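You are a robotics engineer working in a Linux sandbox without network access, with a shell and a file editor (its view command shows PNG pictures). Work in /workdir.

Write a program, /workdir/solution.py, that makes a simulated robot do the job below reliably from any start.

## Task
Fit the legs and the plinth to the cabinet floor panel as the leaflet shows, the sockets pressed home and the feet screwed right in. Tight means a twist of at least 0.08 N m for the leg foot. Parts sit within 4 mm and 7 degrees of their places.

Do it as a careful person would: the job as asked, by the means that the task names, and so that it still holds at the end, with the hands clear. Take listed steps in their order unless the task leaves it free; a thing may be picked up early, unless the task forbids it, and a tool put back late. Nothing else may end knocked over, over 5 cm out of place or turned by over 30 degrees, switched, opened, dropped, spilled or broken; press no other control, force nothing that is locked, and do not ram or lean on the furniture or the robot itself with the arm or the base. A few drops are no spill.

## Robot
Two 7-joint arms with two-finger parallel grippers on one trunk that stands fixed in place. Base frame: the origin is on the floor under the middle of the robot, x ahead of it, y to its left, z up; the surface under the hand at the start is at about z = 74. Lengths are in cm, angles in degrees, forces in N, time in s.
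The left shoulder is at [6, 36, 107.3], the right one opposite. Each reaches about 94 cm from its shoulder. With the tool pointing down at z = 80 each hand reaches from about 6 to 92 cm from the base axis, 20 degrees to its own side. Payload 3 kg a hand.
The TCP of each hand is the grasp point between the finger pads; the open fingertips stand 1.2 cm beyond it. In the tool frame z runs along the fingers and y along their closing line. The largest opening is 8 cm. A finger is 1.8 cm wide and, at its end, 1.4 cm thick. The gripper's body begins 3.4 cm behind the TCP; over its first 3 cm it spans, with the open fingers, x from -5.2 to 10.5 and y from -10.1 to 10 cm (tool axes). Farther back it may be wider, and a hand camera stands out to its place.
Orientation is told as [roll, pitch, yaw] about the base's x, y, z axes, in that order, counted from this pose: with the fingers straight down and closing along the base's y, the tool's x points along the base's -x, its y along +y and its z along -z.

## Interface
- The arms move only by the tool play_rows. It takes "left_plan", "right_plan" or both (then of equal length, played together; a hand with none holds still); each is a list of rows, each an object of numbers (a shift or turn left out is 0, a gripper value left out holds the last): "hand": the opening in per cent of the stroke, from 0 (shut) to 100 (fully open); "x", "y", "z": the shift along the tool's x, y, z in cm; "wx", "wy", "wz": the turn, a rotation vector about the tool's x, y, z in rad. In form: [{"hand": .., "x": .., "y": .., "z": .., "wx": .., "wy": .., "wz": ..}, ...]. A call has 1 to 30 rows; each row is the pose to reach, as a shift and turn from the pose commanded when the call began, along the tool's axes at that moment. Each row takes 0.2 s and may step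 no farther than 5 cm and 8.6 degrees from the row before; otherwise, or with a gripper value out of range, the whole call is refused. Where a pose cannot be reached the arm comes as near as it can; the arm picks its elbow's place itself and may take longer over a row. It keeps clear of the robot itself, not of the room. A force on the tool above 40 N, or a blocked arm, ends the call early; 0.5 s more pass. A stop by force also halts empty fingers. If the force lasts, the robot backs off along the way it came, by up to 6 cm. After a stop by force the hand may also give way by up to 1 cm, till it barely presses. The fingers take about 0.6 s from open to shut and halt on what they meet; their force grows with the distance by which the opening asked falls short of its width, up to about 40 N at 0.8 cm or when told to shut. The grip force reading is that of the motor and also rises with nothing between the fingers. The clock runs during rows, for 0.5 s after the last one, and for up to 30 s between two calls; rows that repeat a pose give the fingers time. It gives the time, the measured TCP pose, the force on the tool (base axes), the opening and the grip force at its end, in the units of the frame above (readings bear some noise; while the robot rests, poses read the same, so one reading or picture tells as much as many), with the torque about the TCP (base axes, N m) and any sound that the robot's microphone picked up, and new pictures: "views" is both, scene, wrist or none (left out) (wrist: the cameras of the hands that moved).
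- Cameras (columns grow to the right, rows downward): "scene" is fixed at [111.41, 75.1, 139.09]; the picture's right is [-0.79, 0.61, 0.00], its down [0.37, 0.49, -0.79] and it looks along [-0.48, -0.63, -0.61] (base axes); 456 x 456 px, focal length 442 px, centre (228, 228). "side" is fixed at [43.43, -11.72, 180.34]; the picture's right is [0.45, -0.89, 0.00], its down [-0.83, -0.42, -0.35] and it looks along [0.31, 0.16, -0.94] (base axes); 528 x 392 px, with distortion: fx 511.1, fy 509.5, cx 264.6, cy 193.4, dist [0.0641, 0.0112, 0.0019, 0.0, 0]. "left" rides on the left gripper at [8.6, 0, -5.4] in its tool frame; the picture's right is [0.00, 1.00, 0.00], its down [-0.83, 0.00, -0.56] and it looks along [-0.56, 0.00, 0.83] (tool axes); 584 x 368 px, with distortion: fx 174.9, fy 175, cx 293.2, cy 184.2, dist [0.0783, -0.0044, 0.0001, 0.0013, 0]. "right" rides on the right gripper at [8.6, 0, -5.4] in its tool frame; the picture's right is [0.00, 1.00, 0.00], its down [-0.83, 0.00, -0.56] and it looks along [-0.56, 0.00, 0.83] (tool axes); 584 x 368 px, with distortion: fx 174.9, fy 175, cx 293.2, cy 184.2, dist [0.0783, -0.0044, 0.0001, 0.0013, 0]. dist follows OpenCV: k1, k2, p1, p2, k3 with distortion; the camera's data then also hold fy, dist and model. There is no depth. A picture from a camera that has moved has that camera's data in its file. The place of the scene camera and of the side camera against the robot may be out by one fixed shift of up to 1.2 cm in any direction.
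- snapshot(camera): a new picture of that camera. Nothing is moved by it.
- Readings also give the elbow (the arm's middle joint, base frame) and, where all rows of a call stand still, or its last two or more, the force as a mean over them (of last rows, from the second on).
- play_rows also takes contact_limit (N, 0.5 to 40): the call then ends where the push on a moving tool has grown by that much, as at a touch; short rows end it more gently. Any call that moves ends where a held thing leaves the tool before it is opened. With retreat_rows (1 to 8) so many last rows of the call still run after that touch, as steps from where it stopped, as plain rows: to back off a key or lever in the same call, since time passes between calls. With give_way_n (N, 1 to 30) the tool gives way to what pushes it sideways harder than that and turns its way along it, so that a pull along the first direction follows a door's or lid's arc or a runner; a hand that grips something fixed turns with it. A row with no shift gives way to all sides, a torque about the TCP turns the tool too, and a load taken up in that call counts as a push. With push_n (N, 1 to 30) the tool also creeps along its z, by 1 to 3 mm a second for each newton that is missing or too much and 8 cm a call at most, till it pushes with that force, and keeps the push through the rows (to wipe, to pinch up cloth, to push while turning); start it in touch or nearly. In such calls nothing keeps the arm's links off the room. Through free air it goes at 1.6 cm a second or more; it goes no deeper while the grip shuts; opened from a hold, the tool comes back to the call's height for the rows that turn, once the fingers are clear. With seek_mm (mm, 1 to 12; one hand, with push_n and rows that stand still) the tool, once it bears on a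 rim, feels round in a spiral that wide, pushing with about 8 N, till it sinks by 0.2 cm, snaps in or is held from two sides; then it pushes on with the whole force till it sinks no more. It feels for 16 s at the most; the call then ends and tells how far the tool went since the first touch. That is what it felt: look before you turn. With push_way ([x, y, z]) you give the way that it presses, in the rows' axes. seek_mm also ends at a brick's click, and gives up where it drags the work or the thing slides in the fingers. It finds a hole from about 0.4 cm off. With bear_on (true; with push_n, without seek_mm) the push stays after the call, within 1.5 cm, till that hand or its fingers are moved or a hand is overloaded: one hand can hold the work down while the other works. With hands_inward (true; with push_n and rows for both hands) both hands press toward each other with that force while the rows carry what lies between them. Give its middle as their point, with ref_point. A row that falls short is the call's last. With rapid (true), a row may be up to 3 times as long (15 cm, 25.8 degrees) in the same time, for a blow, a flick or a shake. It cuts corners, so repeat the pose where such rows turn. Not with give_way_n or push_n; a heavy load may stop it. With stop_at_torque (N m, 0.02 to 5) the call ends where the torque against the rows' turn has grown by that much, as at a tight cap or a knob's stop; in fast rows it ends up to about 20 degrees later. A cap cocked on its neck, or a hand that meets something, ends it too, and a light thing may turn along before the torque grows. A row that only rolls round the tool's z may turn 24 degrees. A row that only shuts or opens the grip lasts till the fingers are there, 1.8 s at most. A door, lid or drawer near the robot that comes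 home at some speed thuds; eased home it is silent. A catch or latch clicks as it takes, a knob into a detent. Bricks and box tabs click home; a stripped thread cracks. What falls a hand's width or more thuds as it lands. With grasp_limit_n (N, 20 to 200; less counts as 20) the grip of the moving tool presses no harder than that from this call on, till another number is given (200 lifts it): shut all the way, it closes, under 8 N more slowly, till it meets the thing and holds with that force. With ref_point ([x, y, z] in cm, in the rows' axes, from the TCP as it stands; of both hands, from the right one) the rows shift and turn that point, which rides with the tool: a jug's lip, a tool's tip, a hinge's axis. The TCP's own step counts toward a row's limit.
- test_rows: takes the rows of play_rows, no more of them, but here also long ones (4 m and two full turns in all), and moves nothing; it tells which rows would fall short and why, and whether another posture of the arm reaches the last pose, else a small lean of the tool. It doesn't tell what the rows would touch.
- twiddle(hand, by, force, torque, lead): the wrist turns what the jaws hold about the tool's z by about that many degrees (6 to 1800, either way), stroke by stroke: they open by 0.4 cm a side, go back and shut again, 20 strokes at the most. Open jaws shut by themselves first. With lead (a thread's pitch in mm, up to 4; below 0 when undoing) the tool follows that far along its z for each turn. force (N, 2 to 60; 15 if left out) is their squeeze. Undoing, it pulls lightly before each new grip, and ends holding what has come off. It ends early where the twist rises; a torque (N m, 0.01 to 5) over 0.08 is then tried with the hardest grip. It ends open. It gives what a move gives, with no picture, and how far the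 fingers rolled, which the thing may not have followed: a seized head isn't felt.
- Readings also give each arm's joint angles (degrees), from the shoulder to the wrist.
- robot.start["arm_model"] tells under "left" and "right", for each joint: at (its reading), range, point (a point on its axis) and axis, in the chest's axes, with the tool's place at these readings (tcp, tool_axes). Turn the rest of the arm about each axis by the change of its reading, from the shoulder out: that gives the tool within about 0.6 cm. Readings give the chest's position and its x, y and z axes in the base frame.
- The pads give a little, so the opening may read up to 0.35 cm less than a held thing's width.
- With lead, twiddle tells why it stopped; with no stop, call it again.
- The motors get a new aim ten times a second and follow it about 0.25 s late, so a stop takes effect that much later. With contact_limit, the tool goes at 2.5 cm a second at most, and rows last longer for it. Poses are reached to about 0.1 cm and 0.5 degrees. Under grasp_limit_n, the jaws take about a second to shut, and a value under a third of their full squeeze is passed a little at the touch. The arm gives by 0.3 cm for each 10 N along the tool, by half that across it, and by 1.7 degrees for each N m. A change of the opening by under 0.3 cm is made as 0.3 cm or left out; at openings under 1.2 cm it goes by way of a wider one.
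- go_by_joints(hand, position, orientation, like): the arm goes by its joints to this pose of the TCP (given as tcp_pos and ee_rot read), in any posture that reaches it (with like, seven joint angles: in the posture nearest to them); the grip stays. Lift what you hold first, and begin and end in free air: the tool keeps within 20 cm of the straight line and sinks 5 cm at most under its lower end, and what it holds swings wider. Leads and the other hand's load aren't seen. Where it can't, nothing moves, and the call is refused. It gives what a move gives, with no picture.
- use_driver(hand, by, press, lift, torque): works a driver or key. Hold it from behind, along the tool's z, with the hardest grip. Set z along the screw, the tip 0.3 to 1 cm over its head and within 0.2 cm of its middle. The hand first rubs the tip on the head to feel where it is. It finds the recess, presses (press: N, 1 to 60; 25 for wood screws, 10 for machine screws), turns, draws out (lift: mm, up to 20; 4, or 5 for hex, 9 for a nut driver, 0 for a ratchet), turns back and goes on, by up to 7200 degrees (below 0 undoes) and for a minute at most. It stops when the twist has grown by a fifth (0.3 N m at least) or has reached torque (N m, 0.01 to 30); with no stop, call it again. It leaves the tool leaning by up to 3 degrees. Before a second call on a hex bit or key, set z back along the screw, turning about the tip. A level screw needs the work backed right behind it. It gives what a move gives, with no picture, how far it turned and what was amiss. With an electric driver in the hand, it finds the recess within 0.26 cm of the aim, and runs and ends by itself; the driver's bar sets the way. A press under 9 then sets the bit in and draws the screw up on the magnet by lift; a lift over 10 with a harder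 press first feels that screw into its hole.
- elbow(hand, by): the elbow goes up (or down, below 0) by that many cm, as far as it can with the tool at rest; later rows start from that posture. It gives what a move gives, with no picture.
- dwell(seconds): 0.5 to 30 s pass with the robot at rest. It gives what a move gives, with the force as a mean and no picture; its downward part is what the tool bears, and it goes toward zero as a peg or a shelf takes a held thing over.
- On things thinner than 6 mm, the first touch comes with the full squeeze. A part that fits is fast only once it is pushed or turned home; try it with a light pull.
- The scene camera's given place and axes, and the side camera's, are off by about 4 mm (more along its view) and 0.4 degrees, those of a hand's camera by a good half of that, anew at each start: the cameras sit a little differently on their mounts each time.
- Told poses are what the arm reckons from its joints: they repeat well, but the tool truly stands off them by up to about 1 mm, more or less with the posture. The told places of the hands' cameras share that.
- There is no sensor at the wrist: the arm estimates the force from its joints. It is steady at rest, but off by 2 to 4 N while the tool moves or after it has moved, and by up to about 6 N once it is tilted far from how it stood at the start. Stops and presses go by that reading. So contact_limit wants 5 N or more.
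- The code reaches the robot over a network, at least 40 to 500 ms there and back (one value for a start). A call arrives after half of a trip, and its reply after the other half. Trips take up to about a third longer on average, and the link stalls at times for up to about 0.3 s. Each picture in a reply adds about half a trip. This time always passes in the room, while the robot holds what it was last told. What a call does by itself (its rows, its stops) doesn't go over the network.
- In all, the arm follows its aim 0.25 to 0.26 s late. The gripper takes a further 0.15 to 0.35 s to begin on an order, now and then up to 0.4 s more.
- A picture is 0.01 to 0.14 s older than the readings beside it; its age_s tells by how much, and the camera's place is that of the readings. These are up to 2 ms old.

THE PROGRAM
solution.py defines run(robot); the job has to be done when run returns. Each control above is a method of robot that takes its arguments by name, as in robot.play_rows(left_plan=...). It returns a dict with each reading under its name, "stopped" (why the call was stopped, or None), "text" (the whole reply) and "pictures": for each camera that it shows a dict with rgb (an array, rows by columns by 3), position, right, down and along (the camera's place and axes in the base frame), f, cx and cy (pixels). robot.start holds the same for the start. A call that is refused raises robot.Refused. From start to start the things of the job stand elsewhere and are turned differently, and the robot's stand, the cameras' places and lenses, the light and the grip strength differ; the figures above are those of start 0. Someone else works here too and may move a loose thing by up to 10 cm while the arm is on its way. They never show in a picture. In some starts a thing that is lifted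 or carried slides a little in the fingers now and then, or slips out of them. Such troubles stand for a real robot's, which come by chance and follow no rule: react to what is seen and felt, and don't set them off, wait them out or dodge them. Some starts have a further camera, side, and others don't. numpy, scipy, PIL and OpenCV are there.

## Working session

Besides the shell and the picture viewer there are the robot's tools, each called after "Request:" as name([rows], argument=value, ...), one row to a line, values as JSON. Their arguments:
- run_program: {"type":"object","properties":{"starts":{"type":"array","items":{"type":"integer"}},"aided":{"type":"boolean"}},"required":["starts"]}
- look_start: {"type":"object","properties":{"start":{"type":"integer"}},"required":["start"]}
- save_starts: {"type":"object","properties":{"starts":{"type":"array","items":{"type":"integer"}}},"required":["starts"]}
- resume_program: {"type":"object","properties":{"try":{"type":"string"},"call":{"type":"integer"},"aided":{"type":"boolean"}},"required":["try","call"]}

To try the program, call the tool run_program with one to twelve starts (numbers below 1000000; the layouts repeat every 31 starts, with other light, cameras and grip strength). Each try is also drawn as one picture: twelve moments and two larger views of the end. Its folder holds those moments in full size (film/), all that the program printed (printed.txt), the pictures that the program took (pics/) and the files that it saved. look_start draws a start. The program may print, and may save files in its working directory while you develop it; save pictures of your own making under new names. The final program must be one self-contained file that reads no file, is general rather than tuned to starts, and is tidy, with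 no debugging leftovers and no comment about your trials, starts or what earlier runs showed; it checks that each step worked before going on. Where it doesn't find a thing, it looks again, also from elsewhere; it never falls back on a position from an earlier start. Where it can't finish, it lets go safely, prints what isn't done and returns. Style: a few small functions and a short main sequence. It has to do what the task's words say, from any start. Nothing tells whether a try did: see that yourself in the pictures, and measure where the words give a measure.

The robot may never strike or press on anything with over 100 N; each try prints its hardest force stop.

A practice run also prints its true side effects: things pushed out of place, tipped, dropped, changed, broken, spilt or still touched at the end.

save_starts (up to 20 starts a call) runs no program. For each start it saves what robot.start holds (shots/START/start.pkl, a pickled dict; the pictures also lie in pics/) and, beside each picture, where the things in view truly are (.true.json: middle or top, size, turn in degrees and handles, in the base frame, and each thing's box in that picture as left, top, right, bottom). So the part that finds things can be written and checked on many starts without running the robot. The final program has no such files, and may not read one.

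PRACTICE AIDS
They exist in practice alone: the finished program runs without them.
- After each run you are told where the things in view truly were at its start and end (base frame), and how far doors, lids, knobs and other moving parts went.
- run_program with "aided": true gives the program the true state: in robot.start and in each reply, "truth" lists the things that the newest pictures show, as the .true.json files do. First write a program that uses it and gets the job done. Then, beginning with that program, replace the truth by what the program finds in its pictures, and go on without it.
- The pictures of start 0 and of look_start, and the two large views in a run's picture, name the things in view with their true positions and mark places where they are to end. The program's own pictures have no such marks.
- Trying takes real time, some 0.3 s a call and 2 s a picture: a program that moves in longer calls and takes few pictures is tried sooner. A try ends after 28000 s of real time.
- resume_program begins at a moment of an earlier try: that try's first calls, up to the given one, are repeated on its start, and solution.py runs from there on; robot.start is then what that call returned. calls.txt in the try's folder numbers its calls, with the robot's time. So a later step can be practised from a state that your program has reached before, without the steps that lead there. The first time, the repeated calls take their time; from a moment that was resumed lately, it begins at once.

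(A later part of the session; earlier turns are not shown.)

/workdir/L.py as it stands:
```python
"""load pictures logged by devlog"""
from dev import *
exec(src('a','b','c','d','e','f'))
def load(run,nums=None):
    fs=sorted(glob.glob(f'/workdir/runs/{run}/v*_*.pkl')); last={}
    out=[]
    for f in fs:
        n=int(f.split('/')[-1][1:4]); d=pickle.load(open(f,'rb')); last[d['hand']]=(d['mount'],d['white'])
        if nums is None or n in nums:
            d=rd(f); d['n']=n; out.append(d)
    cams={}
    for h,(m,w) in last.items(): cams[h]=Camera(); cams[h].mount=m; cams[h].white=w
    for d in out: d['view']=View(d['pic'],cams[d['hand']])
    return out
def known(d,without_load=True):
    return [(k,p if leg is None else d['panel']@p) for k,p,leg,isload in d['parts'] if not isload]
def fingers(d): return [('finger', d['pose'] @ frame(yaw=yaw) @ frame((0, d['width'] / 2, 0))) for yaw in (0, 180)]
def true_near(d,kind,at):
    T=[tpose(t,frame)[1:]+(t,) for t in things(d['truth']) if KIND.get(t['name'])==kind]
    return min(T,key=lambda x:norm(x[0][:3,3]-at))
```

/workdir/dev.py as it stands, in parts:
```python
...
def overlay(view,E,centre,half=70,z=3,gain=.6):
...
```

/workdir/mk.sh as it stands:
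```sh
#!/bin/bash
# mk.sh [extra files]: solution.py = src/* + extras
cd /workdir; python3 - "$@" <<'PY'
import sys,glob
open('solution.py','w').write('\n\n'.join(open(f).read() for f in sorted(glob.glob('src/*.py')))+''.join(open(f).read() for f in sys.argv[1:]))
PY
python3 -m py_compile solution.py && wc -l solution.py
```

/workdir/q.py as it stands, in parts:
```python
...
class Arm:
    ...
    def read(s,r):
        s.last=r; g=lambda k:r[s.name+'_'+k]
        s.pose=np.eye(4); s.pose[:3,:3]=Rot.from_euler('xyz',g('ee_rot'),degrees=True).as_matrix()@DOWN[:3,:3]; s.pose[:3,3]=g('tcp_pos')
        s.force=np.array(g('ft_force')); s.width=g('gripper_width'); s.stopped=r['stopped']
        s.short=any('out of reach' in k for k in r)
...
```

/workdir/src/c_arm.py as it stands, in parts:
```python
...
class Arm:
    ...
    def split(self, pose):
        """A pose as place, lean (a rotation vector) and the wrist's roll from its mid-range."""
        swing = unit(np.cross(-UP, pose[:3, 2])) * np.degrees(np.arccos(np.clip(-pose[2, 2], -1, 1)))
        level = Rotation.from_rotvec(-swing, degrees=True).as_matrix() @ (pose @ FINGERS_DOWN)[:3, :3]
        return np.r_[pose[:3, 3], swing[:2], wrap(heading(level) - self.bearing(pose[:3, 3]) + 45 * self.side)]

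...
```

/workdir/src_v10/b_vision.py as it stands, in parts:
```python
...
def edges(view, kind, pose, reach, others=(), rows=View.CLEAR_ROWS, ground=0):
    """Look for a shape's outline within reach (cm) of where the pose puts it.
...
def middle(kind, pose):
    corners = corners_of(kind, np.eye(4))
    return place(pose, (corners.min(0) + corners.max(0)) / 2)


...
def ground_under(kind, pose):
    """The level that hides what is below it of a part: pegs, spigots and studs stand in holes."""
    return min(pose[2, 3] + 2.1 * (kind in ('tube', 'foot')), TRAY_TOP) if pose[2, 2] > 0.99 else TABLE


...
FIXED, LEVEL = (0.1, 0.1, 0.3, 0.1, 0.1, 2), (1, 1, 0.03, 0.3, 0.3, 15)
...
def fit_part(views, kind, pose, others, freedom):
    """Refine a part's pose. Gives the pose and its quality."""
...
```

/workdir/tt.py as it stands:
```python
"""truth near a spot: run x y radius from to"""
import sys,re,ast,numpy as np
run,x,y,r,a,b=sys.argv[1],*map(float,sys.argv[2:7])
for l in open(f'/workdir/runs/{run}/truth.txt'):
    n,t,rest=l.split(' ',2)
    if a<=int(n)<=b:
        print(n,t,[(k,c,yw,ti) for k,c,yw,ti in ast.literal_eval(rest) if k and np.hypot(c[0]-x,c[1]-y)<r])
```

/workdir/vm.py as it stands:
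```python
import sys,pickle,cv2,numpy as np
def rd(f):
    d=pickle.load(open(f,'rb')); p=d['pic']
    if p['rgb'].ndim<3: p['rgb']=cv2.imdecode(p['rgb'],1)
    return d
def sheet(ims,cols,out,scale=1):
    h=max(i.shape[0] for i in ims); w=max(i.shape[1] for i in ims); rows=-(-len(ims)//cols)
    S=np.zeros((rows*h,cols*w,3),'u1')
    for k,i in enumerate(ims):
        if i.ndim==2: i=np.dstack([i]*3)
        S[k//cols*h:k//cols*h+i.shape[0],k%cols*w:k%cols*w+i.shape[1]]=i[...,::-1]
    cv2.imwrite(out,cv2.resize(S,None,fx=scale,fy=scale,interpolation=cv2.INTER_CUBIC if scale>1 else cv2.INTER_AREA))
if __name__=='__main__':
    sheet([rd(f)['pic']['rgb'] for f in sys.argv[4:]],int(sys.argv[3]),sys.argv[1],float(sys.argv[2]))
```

```bash
cd /workdir && sed -n '/#440 next_move/,+8p' runs/053_start330/log.txt | cut -c1-260; python tt.py 053_start330 75 -36 8 436 470 | cut -c1-200 | head; sed -n '/#380 next_move/,+10p' runs/053_start507/log.txt | cut -c1-260; python vm.py o.png 1.2 2 runs/053_start330/v11[23]*.pkl runs/053_start507/v09[45]*.pkl
```

```text
877s #440 next_move foot [ 75.27 -34.33  74.  ] -> leg 3 right tilt 14 cost 1.3
883s #443 sight v112 moved 0.08 err[ 0.06 -0.04 -0.05] yaw0.0 lean2.9/4
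886s #445 sight v113 moved 0.03 err[ 0.08 -0.02 -0.05] yaw0.0 lean3.3/4
893s #448     grip {} [75.26, -34.44, 77.52] F [-1.9, -0.1, 0.0] w 0.0  
893s #448 UPSET the jaws did not close on a foot as they should pick <- fit_parts <- fit_parts <- assemble
894s #449     grip {} [75.26, -34.44, 77.52] F [-1.9, 0.1, -0.1] w 1.4  
901s #451 travel right [ 56. -53. 104.] [-30.9, -1.4, 12.0, 124.8, 0.4, 56.4, -19.3]
923s #461 follow_panel v117 q0.93 err[-0.1  -0.13  0.  ] yaw-0.0 lean0.0/0
923s #461 refind_panel err[-0.1  -0.13  0.  ] yaw-0.0 lean0.0/0
436 872.6 [('foot', [75.2, -34.3, 75.8], -155.0, 4)]
437 873.6 [('foot', [75.2, -34.3, 75.8], -155.0, 4)]
438 875.1 [('foot', [75.2, -34.3, 75.8], -155.0, 4)]
439 877.0 [('foot', [75.2, -34.3, 75.8], -155.0, 4)]
440 877.0 [('foot', [75.2, -34.3, 75.8], -155.0, 4)]
441 881.5 [('foot', [75.2, -34.3, 75.8], -155.0, 4)]
442 882.9 [('foot', [75.2, -34.3, 75.8], -155.0, 4)]
443 882.9 [('foot', [75.2, -34.3, 75.8], -155.0, 4)]
444 885.8 [('foot', [75.2, -34.3, 75.8], -155.0, 4)]
445 885.8 [('foot', [75.2, -34.3, 75.8], -155.0, 4)]
636s #380 next_move foot [ 74.21 -34.65  74.  ] -> leg 3 right tilt 14 cost 1.3
642s #383 sight v94 moved 0.08 err[ 0.    0.04 -0.05] yaw-0.0 lean0.2/5
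644s #385 sight v95 moved 0.09 err[-0.03 -0.   -0.04] yaw0.0 lean1.8/5
650s #388     grip {} [74.23, -34.68, 77.58] F [1.5, 2.0, 1.8] w 5.23  
657s #392 check_load v96 foot q0.53 w5.23 err[ 0.02 -0.15 -0.09] yaw-0.0 lean0.2/7
657s #392 follow_panel v96 q0.90 err[ 0.01  0.13 -0.  ] yaw0.2 lean0.0/0
662s #395     go {'contact_limit': 8} [58.38, -1.6, 90.93] F [-0.8, -2.2, -1.3] w 5.23 row 4 (right hand): dF; the commanded pose 
664s #396 sink h11.53 off[ 0.06 -0.04]
666s #397     press {'push_n': 16, 'give_way_n': 2} [58.44, -1.43, 90.76] F [0.4, -1.6, 15.9] w 5.23  
666s #397 seat_foot True h11.36 tube[58.4 -1.6 82. ]y-88t2 socket[58.3 -1.7 76.6]y-88t0 foot[58.5 -1.3 89. ]y155t2
669s #400     grip {} [58.28, -1.65, 90.66] F [1.4, -0.5, -1.1] w 6.64  
```

View /workdir/o.png

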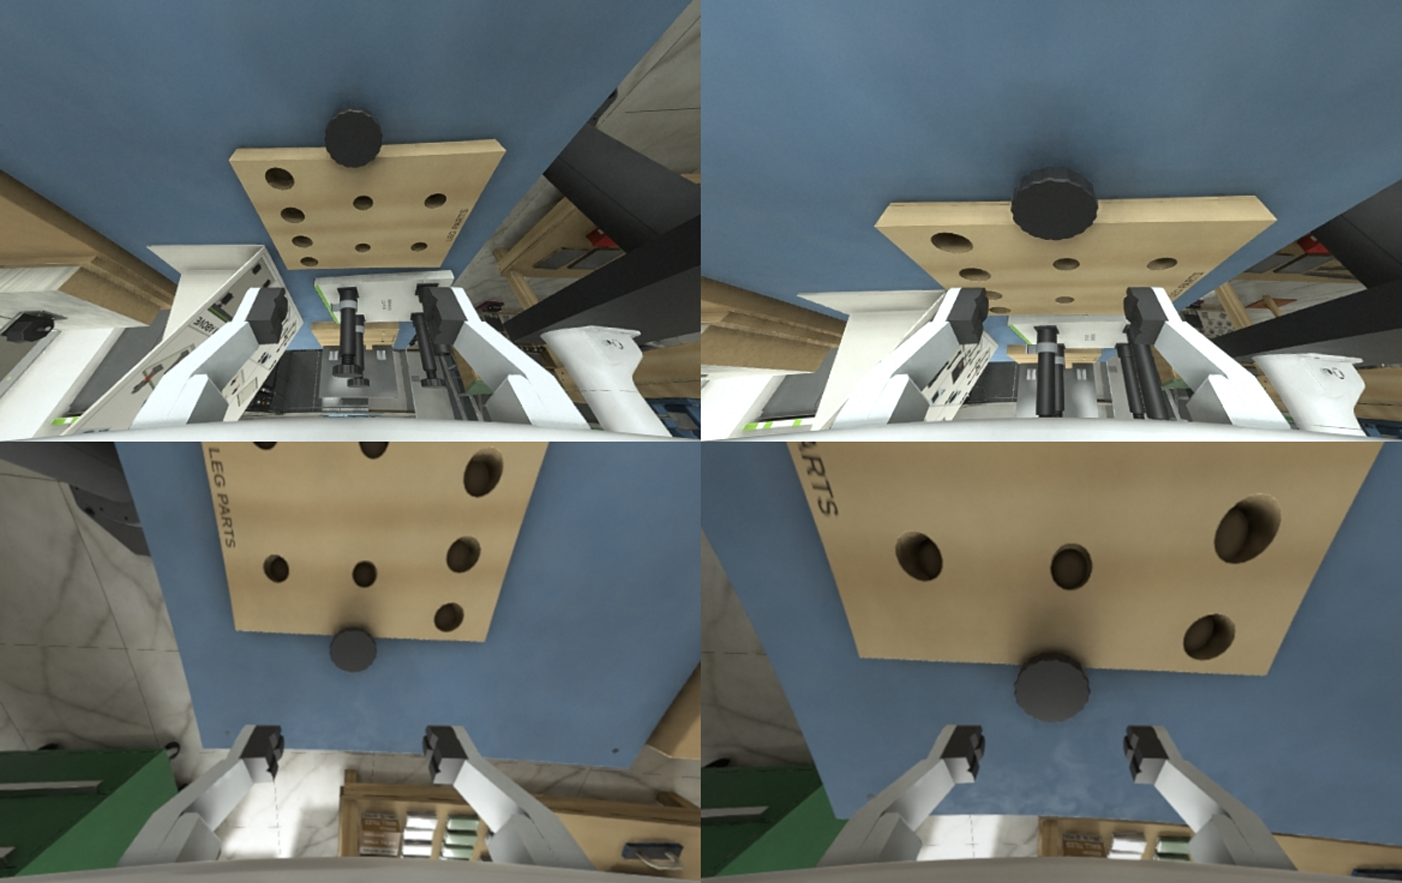

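```bash
cd /workdir && python tt.py 053_start330 75 -36 8 444 452 | cut -c1-200; sed -n '444,449p' runs/053_start330/calls.txt
```

```text
444 885.8 [('foot', [75.2, -34.3, 75.8], -155.0, 4)]
445 885.8 [('foot', [75.2, -34.3, 75.8], -155.0, 4)]
446 887.6 [('foot', [73.5, -40.1, 75.7], -149.0, 0)]
447 890.6 [('foot', [73.5, -40.1, 75.7], -149.0, 0)]
448 892.7 [('foot', [73.5, -40.1, 75.7], -149.0, 0)]
449 894.3 [('foot', [73.5, -40.1, 75.7], -149.0, 0)]
450 896.1 [('foot', [73.5, -40.1, 75.7], -149.0, 0)]
451 900.8 [('foot', [73.5, -40.1, 75.7], -149.0, 0)]
452 902.2 [('foot', [73.5, -40.1, 75.7], -149.0, 0)]
444 885.8 s play_rows
445 886.2 s snapshot
446 887.6 s play_rows
447 890.6 s play_rows
448 892.7 s play_rows
449 894.3 s play_rows
```

```bash
cd /workdir && ./mk.sh && cp solution.py clean_054.py && awk 'length>120' solution.py; grep -nE "open\(|pickle|truth|import " solution.py; python -m pyflakes solution.py 2>/dev/null
```

```text
1694 solution.py
5:import contextlib
6:import functools
7:import itertools
8:from collections import Counter, namedtuple
10:import cv2
11:import numpy as np
12:from numpy.linalg import inv, norm
13:from scipy import ndimage
14:from scipy.spatial import ConvexHull
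15:from scipy.spatial.transform import Rotation
16:from scipy.stats import siegelslopes
```

Request:
run_program(starts=[600,601,602,603,604,605])

```text
start 600: the program ran to its end; ended at 1210 s after 484 calls; force stops 0; side effects: none; picture: runs/054_start600/film.png
truly, at the start (base frame, cm): cabinet floor panel middle [73.4, 7.1, 74.9], turned -89.0 degrees; leg tube middle [84.7, -12.8, 80.2], turned -90.0 degrees; leg tube middle [84.7, -18.8, 80.2], turned -90.0 degrees; leg tube middle [84.6, -24.8, 80.2], turned -90.0 degrees; leg tube middle [84.6, -30.8, 80.2], turned -90.0 degrees; plinth clip middle [81.3, 38.8, 77.1], turned -90.0 degrees; plinth clip middle [81.2, 29.8, 77.1], turned -90.0 degrees; plinth middle [73.9, 46.0, 83.6], turned 0.0 degrees; leg socket middle [64.4, 38.9, 77.1], turned -90.0 degrees; leg foot middle [66.2, -16.6, 76.1], turned -90.0 degrees; leg socket middle [64.4, 29.9, 77.1], turned -90.0 degrees; leg foot middle [74.3, -34.6, 75.8], turned 35.0 degrees; leg socket middle [72.4, 38.9, 77.1], turned -90.0 degrees; leg foot middle [75.2, -16.7, 76.1], turned -90.0 degrees; leg socket middle [72.4, 29.9, 77.1], turned -90.0 degrees; leg foot middle [75.1, -26.7, 76.1], turned -90.0 degrees
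truly, at the end (base frame, cm): cabinet floor panel middle [67.6, 7.6, 74.9], turned -87.0 degrees; leg tube middle [58.3, -1.7, 82.0], turned -90.0 degrees; leg tube middle [57.5, 15.9, 82.0], turned -90.0 degrees; leg tube middle [75.4, -0.8, 82.0], turned -147.0 degrees; leg tube middle [74.6, 16.7, 82.0], turned -87.0 degrees; plinth clip middle [75.4, 16.7, 79.1], turned -88.0 degrees; plinth clip middle [76.2, -0.8, 79.1], turned -87.0 degrees; plinth middle [79.3, 8.1, 83.0], turned -87.0 degrees; leg socket middle [74.6, 16.7, 76.5], turned -87.0 degrees; leg foot middle [74.6, 16.7, 87.4], turned -59.0 degrees; leg socket middle [58.3, -1.7, 76.6], turned -87.0 degrees; leg foot middle [58.3, -1.7, 87.4], turned -26.0 degrees; leg socket middle [75.5, -0.9, 76.6], turned 93.0 degrees; leg foot middle [75.4, -0.8, 87.4], turned -70.0 degrees; leg socket middle [57.5, 15.9, 76.6], turned -87.0 degrees; leg foot middle [57.5, 15.9, 87.4], turned -88.0 degrees
The legs and the plinth are fitted.

start 601: the program ran to its end; ended at 1268 s after 487 calls; force stops 0; side effects: none; picture: runs/054_start601/film.png
truly, at the start (base frame, cm): cabinet floor panel middle [71.2, 7.4, 74.9], turned -94.0 degrees; leg tube middle [82.4, -11.9, 80.2], turned -90.0 degrees; leg tube middle [82.4, -17.9, 80.2], turned -90.0 degrees; leg tube middle [82.4, -23.9, 80.2], turned -90.0 degrees; leg tube middle [82.4, -29.9, 80.2], turned -90.0 degrees; plinth clip middle [76.4, 38.0, 77.1], turned -92.0 degrees; plinth clip middle [76.1, 29.0, 77.1], turned -92.0 degrees; plinth middle [69.3, 45.3, 83.6], turned -2.0 degrees; leg socket middle [59.5, 38.5, 77.1], turned -92.0 degrees; leg foot middle [63.9, -15.9, 76.1], turned -90.0 degrees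; leg socket middle [59.3, 29.5, 77.1], turned -92.0 degrees; leg foot middle [64.6, -35.2, 75.8], turned -85.0 degrees; leg socket middle [67.5, 38.3, 77.1], turned -92.0 degrees; leg foot middle [72.9, -15.9, 76.1], turned -90.0 degrees; leg socket middle [67.3, 29.3, 77.1], turned -92.0 degrees; leg foot middle [72.9, -25.9, 76.1], turned -90.0 degrees
truly, at the end (base frame, cm): cabinet floor panel middle [66.5, 8.0, 74.9], turned -94.0 degrees; leg tube middle [56.2, -0.1, 82.0], turned -96.0 degrees; leg tube middle [74.6, 16.2, 82.0], turned -96.0 degrees; leg tube middle [73.3, -1.4, 82.0], turned -95.0 degrees; leg tube middle [57.5, 17.4, 82.0], turned -36.0 degrees; plinth clip middle [75.4, 16.1, 79.1], turned -93.0 degrees; plinth clip middle [74.2, -1.4, 79.1], turned -94.0 degrees; plinth middle [78.2, 7.1, 83.0], turned -94.0 degrees; leg socket middle [74.6, 16.2, 76.6], turned -94.0 degrees; leg foot middle [74.6, 16.2, 87.4], turned -68.0 degrees; leg socket middle [56.2, -0.1, 76.6], turned -94.0 degrees; leg foot middle [56.1, -0.1, 87.4], turned -91.0 degrees; leg socket middle [73.4, -1.4, 76.6], turned 86.0 degrees; leg foot middle [73.3, -1.4, 87.4], turned -68.0 degrees; leg socket middle [57.5, 17.5, 76.6], turned -94.0 degrees; leg foot middle [57.5, 17.4, 87.4], turned -66.0 degrees
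The legs and the plinth are fitted.

start 602: the program ran to its end; ended at 1678 s after 647 calls; force stops 0; side effects: none; picture: runs/054_start602/film.png
truly, at the start (base frame, cm): cabinet floor panel middle [74.0, 14.0, 74.9], turned -96.0 degrees; leg tube middle [82.3, -5.1, 80.2], turned -89.0 degrees; leg tube middle [82.4, -11.1, 80.2], turned -89.0 degrees; leg tube middle [82.6, -17.1, 80.2], turned -89.0 degrees; leg tube middle [82.7, -23.1, 80.2], turned -89.0 degrees; plinth clip middle [81.2, 46.6, 77.1], turned -100.0 degrees; plinth clip middle [79.7, 37.7, 77.1], turned -99.0 degrees; plinth middle [75.1, 54.8, 83.6], turned -10.0 degrees; leg socket middle [64.5, 49.4, 77.1], turned -100.0 degrees; leg foot middle [63.9, -9.5, 76.1], turned -89.0 degrees; leg socket middle [63.0, 40.5, 77.1], turned -100.0 degrees; leg foot middle [71.9, -34.2, 75.7], turned -91.0 degrees; leg socket middle [72.4, 48.0, 77.1], turned -100.0 degrees; leg foot middle [72.9, -9.3, 76.1], turned -89.0 degrees; leg socket middle [70.9, 39.2, 77.1], turned -100.0 degrees; leg foot middle [73.1, -19.3, 76.1], turned -89.0 degrees
truly, at the end (base frame, cm): cabinet floor panel middle [69.0, 14.7, 74.9], turned -95.0 degrees; leg tube middle [58.6, 6.8, 82.0], turned -38.0 degrees; leg tube middle [60.2, 24.3, 82.0], turned -98.0 degrees; leg tube middle [77.3, 22.7, 82.0], turned -98.0 degrees; leg tube middle [75.6, 5.2, 82.0], turned -98.0 degrees; plinth clip middle [78.2, 22.7, 79.1], turned -94.0 degrees; plinth clip middle [76.5, 5.2, 79.1], turned -93.0 degrees; plinth middle [80.8, 13.6, 83.0], turned -96.0 degrees; leg socket middle [58.5, 6.8, 76.6], turned -95.0 degrees; leg foot middle [77.3, 22.7, 87.4], turned -65.0 degrees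; leg socket middle [60.2, 24.3, 76.5], turned -95.0 degrees; leg foot middle [75.7, 5.2, 87.4], turned -69.0 degrees; leg socket middle [77.3, 22.7, 76.6], turned -95.0 degrees; leg foot middle [58.6, 6.9, 87.4], turned -85.0 degrees; leg socket middle [75.6, 5.2, 76.6], turned -95.0 degrees; leg foot middle [60.2, 24.3, 87.4], turned -52.0 degrees
Trouble: the left hand did not get there: stopped in row 4 (left hand): the held thing left the tool.
Trouble: the left hand did not get there: stopped in row 5 (left hand): the held thing left the tool.
Trouble: a socket lay badly.
The legs and the plinth are fitted.

start 603: the program ran to its end; ended at 1318 s after 526 calls; force stops 0; side effects: none; picture: runs/054_start603/film.png
truly, at the start (base frame, cm): cabinet floor panel middle [69.4, 8.0, 74.9], turned -93.0 degrees; leg tube middle [84.9, -11.5, 80.2], turned -91.0 degrees; leg tube middle [84.8, -17.5, 80.2], turned -91.0 degrees; leg tube middle [84.7, -23.5, 80.2], turned -91.0 degrees; leg tube middle [84.6, -29.5, 80.2], turned -91.0 degrees; plinth clip middle [82.6, 39.1, 77.1], turned -92.0 degrees; plinth clip middle [82.3, 30.1, 77.1], turned -92.0 degrees; plinth middle [75.4, 46.4, 83.6], turned -2.0 degrees; leg socket middle [65.7, 39.6, 77.1], turned -92.0 degrees; leg foot middle [66.3, -15.2, 76.1], turned -91.0 degrees; leg socket middle [65.5, 30.6, 77.1], turned -92.0 degrees; leg foot middle [66.2, -25.2, 76.1], turned -91.0 degrees; leg socket middle [73.7, 39.4, 77.1], turned -92.0 degrees; leg foot middle [75.3, -15.4, 76.1], turned -91.0 degrees; leg socket middle [73.5, 30.4, 77.1], turned -92.0 degrees; leg foot middle [75.6, -34.0, 75.8], turned -176.0 degrees
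truly, at the end (base frame, cm): cabinet floor panel middle [67.0, 8.5, 74.9], turned -92.0 degrees; leg tube middle [57.0, 0.0, 82.0], turned -94.0 degrees; leg tube middle [57.6, 17.6, 82.0], turned -95.0 degrees; leg tube middle [74.2, -0.6, 82.0], turned -94.0 degrees; leg tube middle [74.9, 16.9, 82.0], turned -92.0 degrees; plinth clip middle [75.8, 16.9, 79.1], turned -92.0 degrees; plinth clip middle [75.1, -0.6, 79.1], turned -91.0 degrees; plinth middle [79.0, 8.1, 83.0], turned -93.0 degrees; leg socket middle [74.8, 17.0, 76.6], turned -92.0 degrees; leg foot middle [74.9, 16.9, 87.4], turned -64.0 degrees; leg socket middle [57.0, 0.0, 76.5], turned -92.0 degrees; leg foot middle [57.6, 17.6, 87.4], turned -65.0 degrees; leg socket middle [74.2, -0.6, 76.6], turned 88.0 degrees; leg foot middle [74.2, -0.5, 87.4], turned -82.0 degrees; leg socket middle [57.7, 17.6, 76.5], turned -92.0 degrees; leg foot middle [57.0, 0.0, 87.4], turned 126.0 degrees
Trouble: the jaws did not close on a clip as they should.
The legs and the plinth are fitted.

start 604: the program ran to its end; ended at 1388 s after 574 calls; force stops 0; side effects: none; picture: runs/054_start604/film.png
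truly, at the start (base frame, cm): cabinet floor panel middle [74.0, 8.0, 74.9], turned -90.0 degrees; leg tube middle [83.0, -11.5, 80.2], turned -90.0 degrees; leg tube middle [83.0, -17.5, 80.2], turned -90.0 degrees; leg tube middle [83.0, -23.5, 80.2], turned -90.0 degrees; leg tube middle [83.0, -29.5, 80.2], turned -90.0 degrees; plinth clip middle [80.6, 38.0, 77.1], turned -88.0 degrees; plinth clip middle [80.9, 29.0, 77.1], turned -88.0 degrees; plinth middle [73.0, 44.9, 83.6], turned 2.0 degrees; leg socket middle [63.7, 37.5, 77.1], turned -88.0 degrees; leg foot middle [64.5, -15.5, 76.1], turned -90.0 degrees; leg socket middle [64.0, 28.5, 77.1], turned -88.0 degrees; leg foot middle [69.3, -34.1, 75.8], turned 131.0 degrees; leg socket middle [71.7, 37.8, 77.1], turned -88.0 degrees; leg foot middle [73.5, -15.5, 76.1], turned -90.0 degrees; leg socket middle [72.0, 28.8, 77.1], turned -88.0 degrees; leg foot middle [73.5, -25.5, 76.1], turned -90.0 degrees
truly, at the end (base frame, cm): cabinet floor panel middle [67.7, 8.3, 74.9], turned -89.0 degrees; leg tube middle [58.2, -0.7, 82.0], turned -31.0 degrees; leg tube middle [57.8, 16.9, 82.0], turned -91.0 degrees; leg tube middle [75.4, -0.4, 82.0], turned -149.0 degrees; leg tube middle [75.0, 17.2, 82.0], turned -89.0 degrees; plinth clip middle [75.8, 17.3, 79.1], turned -90.0 degrees; plinth clip middle [76.2, -0.4, 79.1], turned -89.0 degrees; plinth middle [79.4, 8.6, 83.0], turned -89.0 degrees; leg socket middle [75.0, 17.3, 76.5], turned -89.0 degrees; leg foot middle [75.0, 17.2, 87.4], turned -72.0 degrees; leg socket middle [58.2, -0.7, 76.6], turned -89.0 degrees; leg foot middle [58.1, -0.7, 87.4], turned -124.0 degrees; leg socket middle [75.4, -0.3, 76.6], turned 91.0 degrees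; leg foot middle [75.3, -0.4, 87.4], turned -76.0 degrees; leg socket middle [57.8, 16.9, 76.5], turned -89.0 degrees; leg foot middle [57.8, 16.9, 87.4], turned -61.0 degrees
Trouble: a foot does not sit in its place.
The legs and the plinth are fitted.

start 605: the program ran to its end; ended at 1185 s after 466 calls; force stops 0; side effects: none; picture: runs/054_start605/film.png
truly, at the start (base frame, cm): cabinet floor panel middle [74.0, 13.0, 74.9], turned -90.0 degrees; leg tube middle [83.2, -5.9, 80.2], turned -89.0 degrees; leg tube middle [83.3, -11.9, 80.2], turned -89.0 degrees; leg tube middle [83.4, -17.9, 80.2], turned -89.0 degrees; leg tube middle [83.6, -23.8, 80.2], turned -89.0 degrees; plinth clip middle [81.1, 42.2, 77.1], turned -96.0 degrees; plinth clip middle [80.1, 33.3, 77.1], turned -96.0 degrees; plinth middle [74.5, 50.1, 83.6], turned -6.0 degrees; leg socket middle [64.3, 44.1, 77.1], turned -96.0 degrees; leg foot middle [64.8, -10.3, 76.1], turned -89.0 degrees; leg socket middle [63.3, 35.2, 77.1], turned -96.0 degrees; leg foot middle [63.7, -29.8, 75.8], turned 170.0 degrees; leg socket middle [72.3, 43.2, 77.1], turned -96.0 degrees; leg foot middle [73.8, -10.1, 76.1], turned -89.0 degrees; leg socket middle [71.3, 34.3, 77.1], turned -96.0 degrees; leg foot middle [74.0, -20.1, 76.1], turned -89.0 degrees
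truly, at the end (base frame, cm): cabinet floor panel middle [69.0, 13.5, 74.9], turned -89.0 degrees; leg tube middle [59.5, 4.5, 82.0], turned -31.0 degrees; leg tube middle [76.7, 4.9, 82.0], turned -151.0 degrees; leg tube middle [59.2, 22.2, 82.0], turned -31.0 degrees; leg tube middle [76.4, 22.5, 82.0], turned -91.0 degrees; plinth clip middle [77.2, 22.5, 79.1], turned -88.0 degrees; plinth clip middle [77.6, 4.9, 79.1], turned -89.0 degrees; plinth middle [80.9, 13.8, 83.0], turned -89.0 degrees; leg socket middle [76.4, 22.5, 76.5], turned -89.0 degrees; leg foot middle [76.4, 22.5, 87.4], turned -72.0 degrees; leg socket middle [59.5, 4.5, 76.6], turned -89.0 degrees; leg foot middle [59.5, 4.5, 87.4], turned 120.0 degrees; leg socket middle [76.7, 4.9, 76.6], turned 91.0 degrees; leg foot middle [59.2, 22.1, 87.4], turned -73.0 degrees; leg socket middle [59.2, 22.2, 76.6], turned -89.0 degrees; leg foot middle [76.7, 4.9, 87.4], turned -73.0 degrees
The legs and the plinth are fitted.
```

```bash
cd /workdir && cmp solution.py clean_054.py && echo "solution.py is the clean build" ; ls runs | tail -8; ls runs/054_start604 runs/054_start604/film; ls runs/054_start604/pics | wc -l; for r in runs/054_*; do echo "$r: $(tr '\n' '|' < $r/printed.txt)"; done
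```

```text
solution.py is the clean build
053_start514
053_start525
054_start600
054_start601
054_start602
054_start603
054_start604
054_start605
runs/054_start604:
calls.txt
film
film.png
pics
printed.txt
solution.py

runs/054_start604/film:
00_0s.png
01_37s.png
02_78s.png
03_132s.png
04_188s.png
05_269s.png
06_414s.png
07_572s.png
08_751s.png
09_936s.png
10_1136s.png
11_1388s.png
296
runs/054_start600: The legs and the plinth are fitted.|
runs/054_start601: The legs and the plinth are fitted.|
runs/054_start602: Trouble: the left hand did not get there: stopped in row 4 (left hand): the held thing left the tool.|Trouble: the left hand did not get there: stopped in row 5 (left hand): the held thing left the tool.|Trouble: a socket lay badly.|The legs and the plinth are fitted.|
runs/054_start603: Trouble: the jaws did not close on a clip as they should.|The legs and the plinth are fitted.|
runs/054_start604: Trouble: a foot does not sit in its place.|The legs and the plinth are fitted.|
runs/054_start605: The legs and the plinth are fitted.|
```

View /workdir/runs/054_start604/film.png

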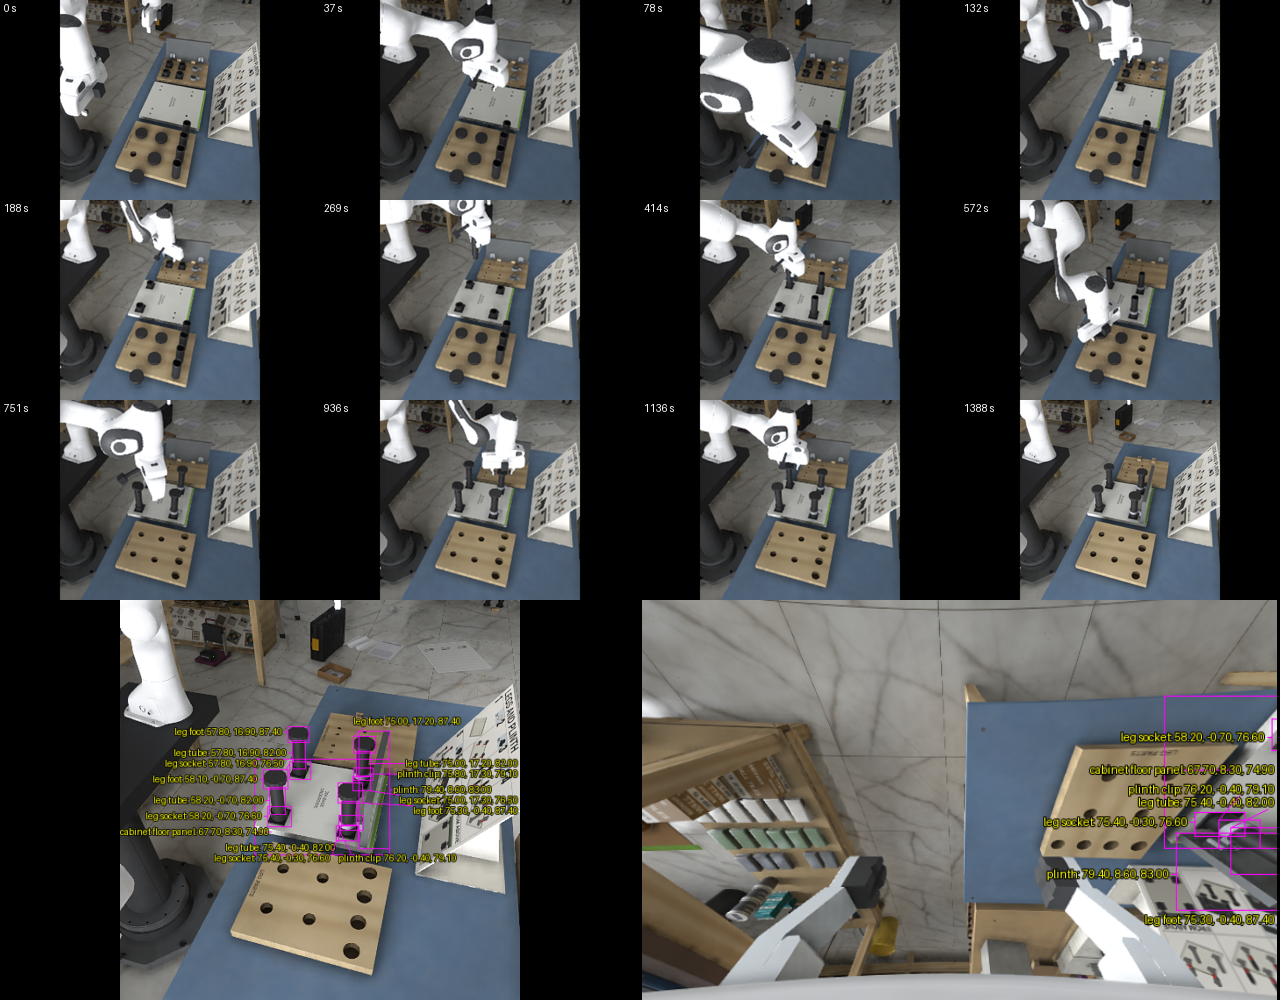

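```bash
cd /workdir && ls runs/054_start604/pics | grep png | tr '\n' ' ' | cut -c1-3000; echo; grep -n snapshot runs/054_start604/calls.txt | awk '{printf "%s:%s ",$1,$2}' | cut -c1-3000; echo; python - <<'EOF'
import glob,re,numpy as np
A=[]
for f in sorted(glob.glob('runs/04[4-7]*/log.txt')+glob.glob('runs/05[23]*/log.txt')):
    for m in re.finditer(r'sits v(\d+) (\w+) (\d) q([\d.]+) err\[(.*?)\]',open(f).read()):
        e=np.array(m[5].split(),float); A.append((m[2],float(m[4]),np.linalg.norm(e),f[5:-8],int(m[1]),int(m[3])))
for k in ('socket','tube','clip','foot','plinth'):
    q=[a[1] for a in A if a[0]==k and a[2]<.5]; print(k,len(q),np.percentile(q,[0,1,5,25,50]).round(2),'absent',[a[1] for a in A if a[0]==k and a[2]>=.5])
print([a[1:2]+a[3:] for a in A if a[0]=='foot' and a[1]<.56 and a[2]<.5])
EOF
```

```text
000_left.png 000_right.png 000_scene.png 000_side.png 005_left.png 007_left.png 010_left.png 012_left.png 015_left.png 022_right.png 024_right.png 027_right.png 029_right.png 036_left.png 038_left.png 041_left.png 043_left.png 050_right.png 052_right.png 055_right.png 057_right.png 065_left.png 067_left.png 074_left.png 085_left.png 088_left.png 090_left.png 100_left.png 102_left.png 104_left.png 107_left.png 114_left.png 123_left.png 125_left.png 127_left.png 134_left.png 145_left.png 148_left.png 150_left.png 158_left.png 168_left.png 173_right.png 175_right.png 177_right.png 184_right.png 186_right.png 202_right.png 208_left.png 214_left.png 216_left.png 226_left.png 231_right.png 233_right.png 235_right.png 241_right.png 243_right.png 257_right.png 259_right.png 262_right.png 264_right.png 270_right.png 272_right.png 291_right.png 293_right.png 295_right.png 297_right.png 304_right.png 306_right.png 314_right.png 320_left.png 322_left.png 328_left.png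 335_left.png 339_left.png 341_left.png 347_left.png 356_left.png 360_right.png 362_right.png 364_right.png 366_right.png 373_left.png 375_left.png 377_left.png 379_left.png 381_left.png 383_left.png 390_left.png 399_left.png 403_right.png 405_right.png 412_right.png 421_right.png 424_right.png 426_right.png 433_right.png 442_right.png 445_right.png 447_right.png 454_right.png 462_right.png 464_right.png 466_right.png 470_left.png 472_left.png 474_left.png 478_left.png 480_left.png 482_left.png 484_left.png 486_left.png 491_right.png 493_right.png 495_right.png 497_right.png 501_right.png 503_right.png 505_right.png 507_right.png 511_right.png 514_right.png 517_right.png 521_right.png 527_left.png 530_left.png 533_left.png 536_left.png 538_left.png 547_left.png 549_left.png 557_left.png 562_right.png 570_right.png 572_right.png 580_right.png 584_left.png 586_left.png 594_left.png 596_left.png 603_left.png 605_left.png 611_left.png 613_left.png 615_left.png 617_left.png 619_left.png 627_left.png 629_left.png 

4:4:5.5 6:6:8.8 8:8:11.7 10:10:14.6 12:12:18.2 17:17:30.2 19:19:34.0 21:21:37.1 23:23:40.8 28:28:52.0 30:30:54.8 32:32:57.7 34:34:61.8 39:39:72.2 41:41:75.2 43:43:77.9 45:45:81.8 51:51:106.1 53:53:108.4 59:59:117.5 68:68:129.6 70:70:132.6 72:72:134.9 80:80:150.0 82:82:153.3 84:84:157.3 86:86:159.8 92:92:169.1 100:100:180.5 102:102:184.1 104:104:187.2 110:110:195.9 120:120:208.5 122:122:212.0 124:124:215.1 131:131:228.9 140:140:240.9 144:144:252.5 146:146:256.6 148:148:258.0 154:154:269.0 156:156:270.6 171:171:291.1 176:176:301.3 182:182:310.9 184:184:312.6 193:193:325.6 197:197:335.1 199:199:339.1 201:201:340.7 207:207:350.7 209:209:352.3 222:222:369.6 224:224:372.5 226:226:375.9 228:228:377.4 234:234:388.4 236:236:390.1 253:253:419.2 255:255:422.0 257:257:425.6 259:259:426.9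 265:265:436.8 267:267:438.4 275:275:451.4 280:280:461.0 282:282:463.4 288:288:473.4 295:295:483.2 298:298:489.8 300:300:492.1 306:306:502.6 314:314:515.0 318:318:524.3 320:320:527.9 322:322:531.3 324:324:534.6 330:330:549.5 332:332:553.0 334:334:556.7 336:336:560.1 338:338:566.4 340:340:568.7 346:346:578.7 355:355:590.3 359:359:599.0 361:361:601.5 367:367:610.9 376:376:622.5 379:379:626.2 381:381:628.6 387:387:639.5 396:396:651.0 399:399:657.1 401:401:659.5 407:407:670.9 415:415:682.3 417:417:684.4 419:419:687.5 423:423:698.0 425:425:701.2 427:427:704.9 430:430:713.3 432:432:715.8 434:434:718.5 436:436:721.2 438:438:725.2 443:443:736.2 445:445:738.9 447:447:741.6 449:449:745.6 452:452:755.8 454:454:760.0 456:456:763.3 458:458:766.7 462:462:777.8 465:465:781.9 468:468:786.2 471:471:790.3 477:477:803.3 480:480:807.7 483:483:811.9 486:486:816.0 488:488:820.9 495:495:938.9 497:497:940.7 504:504:1058.8 508:508:1068.9 515:515:1187.5 517:517:1190.1 524:524:1307.7 528:528:1317.0 530:530:1320.1 537:537:1331.8 539:539:1334.0 546:546:1344.1 548:548:1346.3 554:554:1355.7 556:556:1359.3 558:558:1360.6 560:560:1364.1 562:562:1367.3 570:570:1380.6 572:572:1382.0 

socket 181 [0.82 0.83 0.85 0.89 0.94] absent [0.87, 0.88, 0.97, 0.97, 0.86, 0.89, 0.95, 0.96]
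tube 211 [0.72 0.73 0.81 0.85 0.89] absent [0.8, 0.89, 0.85, 0.87, 0.75, 0.89, 0.87, 0.88]
clip 84 [0.58 0.6  0.62 0.77 0.85] absent [0.81, 0.78, 0.85, 0.8]
foot 308 [0.28 0.48 0.6  0.76 0.82] absent [0.17, 0.18, 0.12, 0.9, 0.92, 0.88, 0.89, 0.89, 0.86]
plinth 35 [0.7  0.71 0.74 0.84 0.9 ] absent []
[(0.48, '044_start500', 97, 3), (0.28, '045_start512', 97, 3), (0.44, '046_start519', 97, 3), (0.4, '047_start527', 93, 3), (0.48, '052_start507', 99, 0), (0.48, '052_start507', 107, 3), (0.52, '052_start528', 98, 3), (0.48, '052_start529', 97, 3)]
```

```bash
cd /workdir && python - <<'EOF'
import cv2
from vm import sheet
sheet([cv2.imread(f'runs/054_start604/pics/{n}_right.png')[...,::-1] for n in (454,462,464,466)],2,'o.png',1.3)
EOF
```

```text
(no output)
```

View /workdir/o.png

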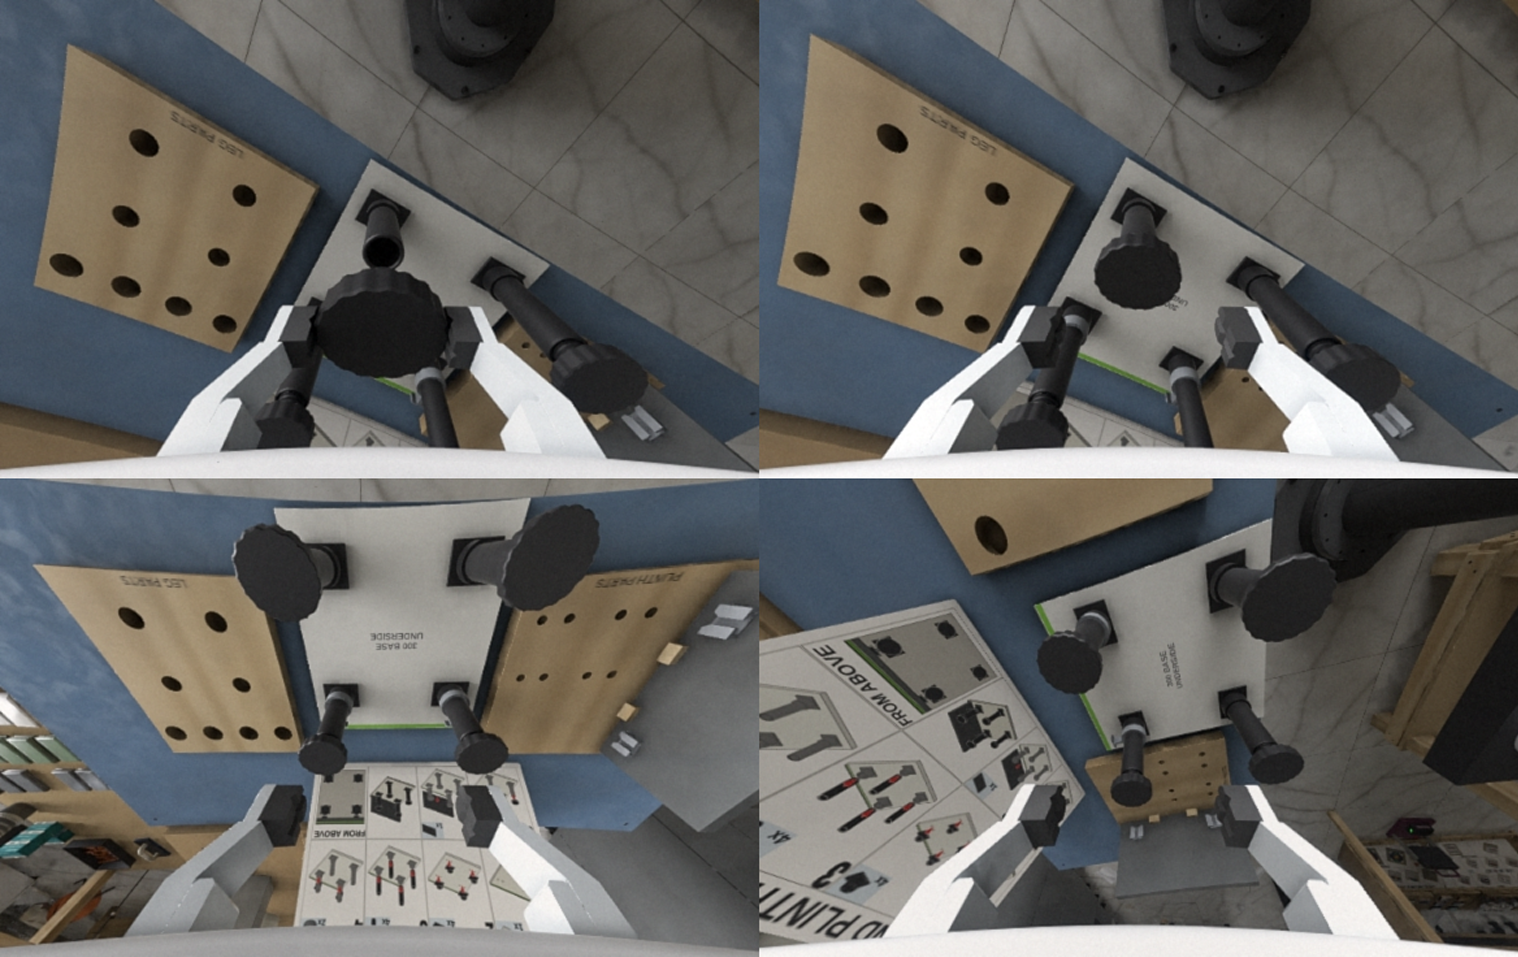

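```bash
cd /workdir && export OMP_NUM_THREADS=1 && cat > u8.py <<'EOF'
"""overlay of the expected foot on a leg: run:n:leg ..."""
from L import *
ims=[]
for a in sys.argv[1:]:
    run,n,leg=a.split(':'); d=load(run,[int(n)])[0]; v=d['view']
    mine=[d['panel']@p for k,p,l,_ in d['parts'] if k=='foot' and l==int(leg)][0]
    others=[x for x in known(d) if not(x[0]=='foot' and norm((x[1]-mine)[:3,3])<1)]
    T,t=true_near(d,'foot',mine[:3,3])
    p,q=fit_part([v],'foot',mine,others,FIXED)
    p2,q2=fit_part([v],'foot',mine,others,(.3,.3,.3,1,1,2))
    print(a,'true-mine',t['centre']-middle('foot',mine),t['tilt'],'q',round(q,2),(p-mine)[:3,3],'free',round(q2,2),(p2-mine)[:3,3])
    E=edges(v,'foot',p,.2,others,ground=ground_under('foot',p))
    ims.append(overlay(v,[E],middle('foot',mine),half=55,z=4))
sheet(ims,4,'o.png',.85)
EOF
python u8.py 044_start500:97:3 045_start512:97:3 046_start519:97:3 047_start527:93:3 052_start507:99:0 052_start507:107:3 052_start528:98:3 052_start529:97:3
```

```text
044_start500:97:3 true-mine [ 0.11 -0.08 -0.  ] 0 q 0.48 [0.01 0.   0.01] free 0.48 [0.01 0.01 0.01]
045_start512:97:3 true-mine [-0.09  0.13  0.  ] 0 q 0.16 [-0.03  0.03 -0.01] free 0.47 [-0.    0.23  0.02]
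046_start519:97:3 true-mine [ 0.18 -0.03  0.01] 0 q 0.44 [ 0.04 -0.04  0.01] free 0.44 [ 0.08 -0.05  0.02]
047_start527:93:3 true-mine [ 0.02  0.1  -0.01] 0 q 0.4 [-0.02  0.01  0.02] free 0.44 [-0.01  0.12  0.02]
052_start507:99:0 true-mine [-0.01  0.27  0.  ] 1 q 0.44 [-0.03  0.03 -0.14] free 0.84 [-0.02  0.28 -0.01]
052_start507:107:3 true-mine [-0.14  0.18  0.  ] 0 q 0.72 [-0.02  0.01 -0.03] free 0.75 [-0.02  0.02 -0.02]
052_start528:98:3 true-mine [-0.    0.06 -0.01] 1 q 0.52 [-0.01  0.01  0.01] free 0.52 [-0.01  0.01  0.02]
052_start529:97:3 true-mine [-0.06 -0.06  0.  ] 0 q 0.48 [-0.01  0.01 -0.01] free 0.48 [-0.01  0.01 -0.  ]
```

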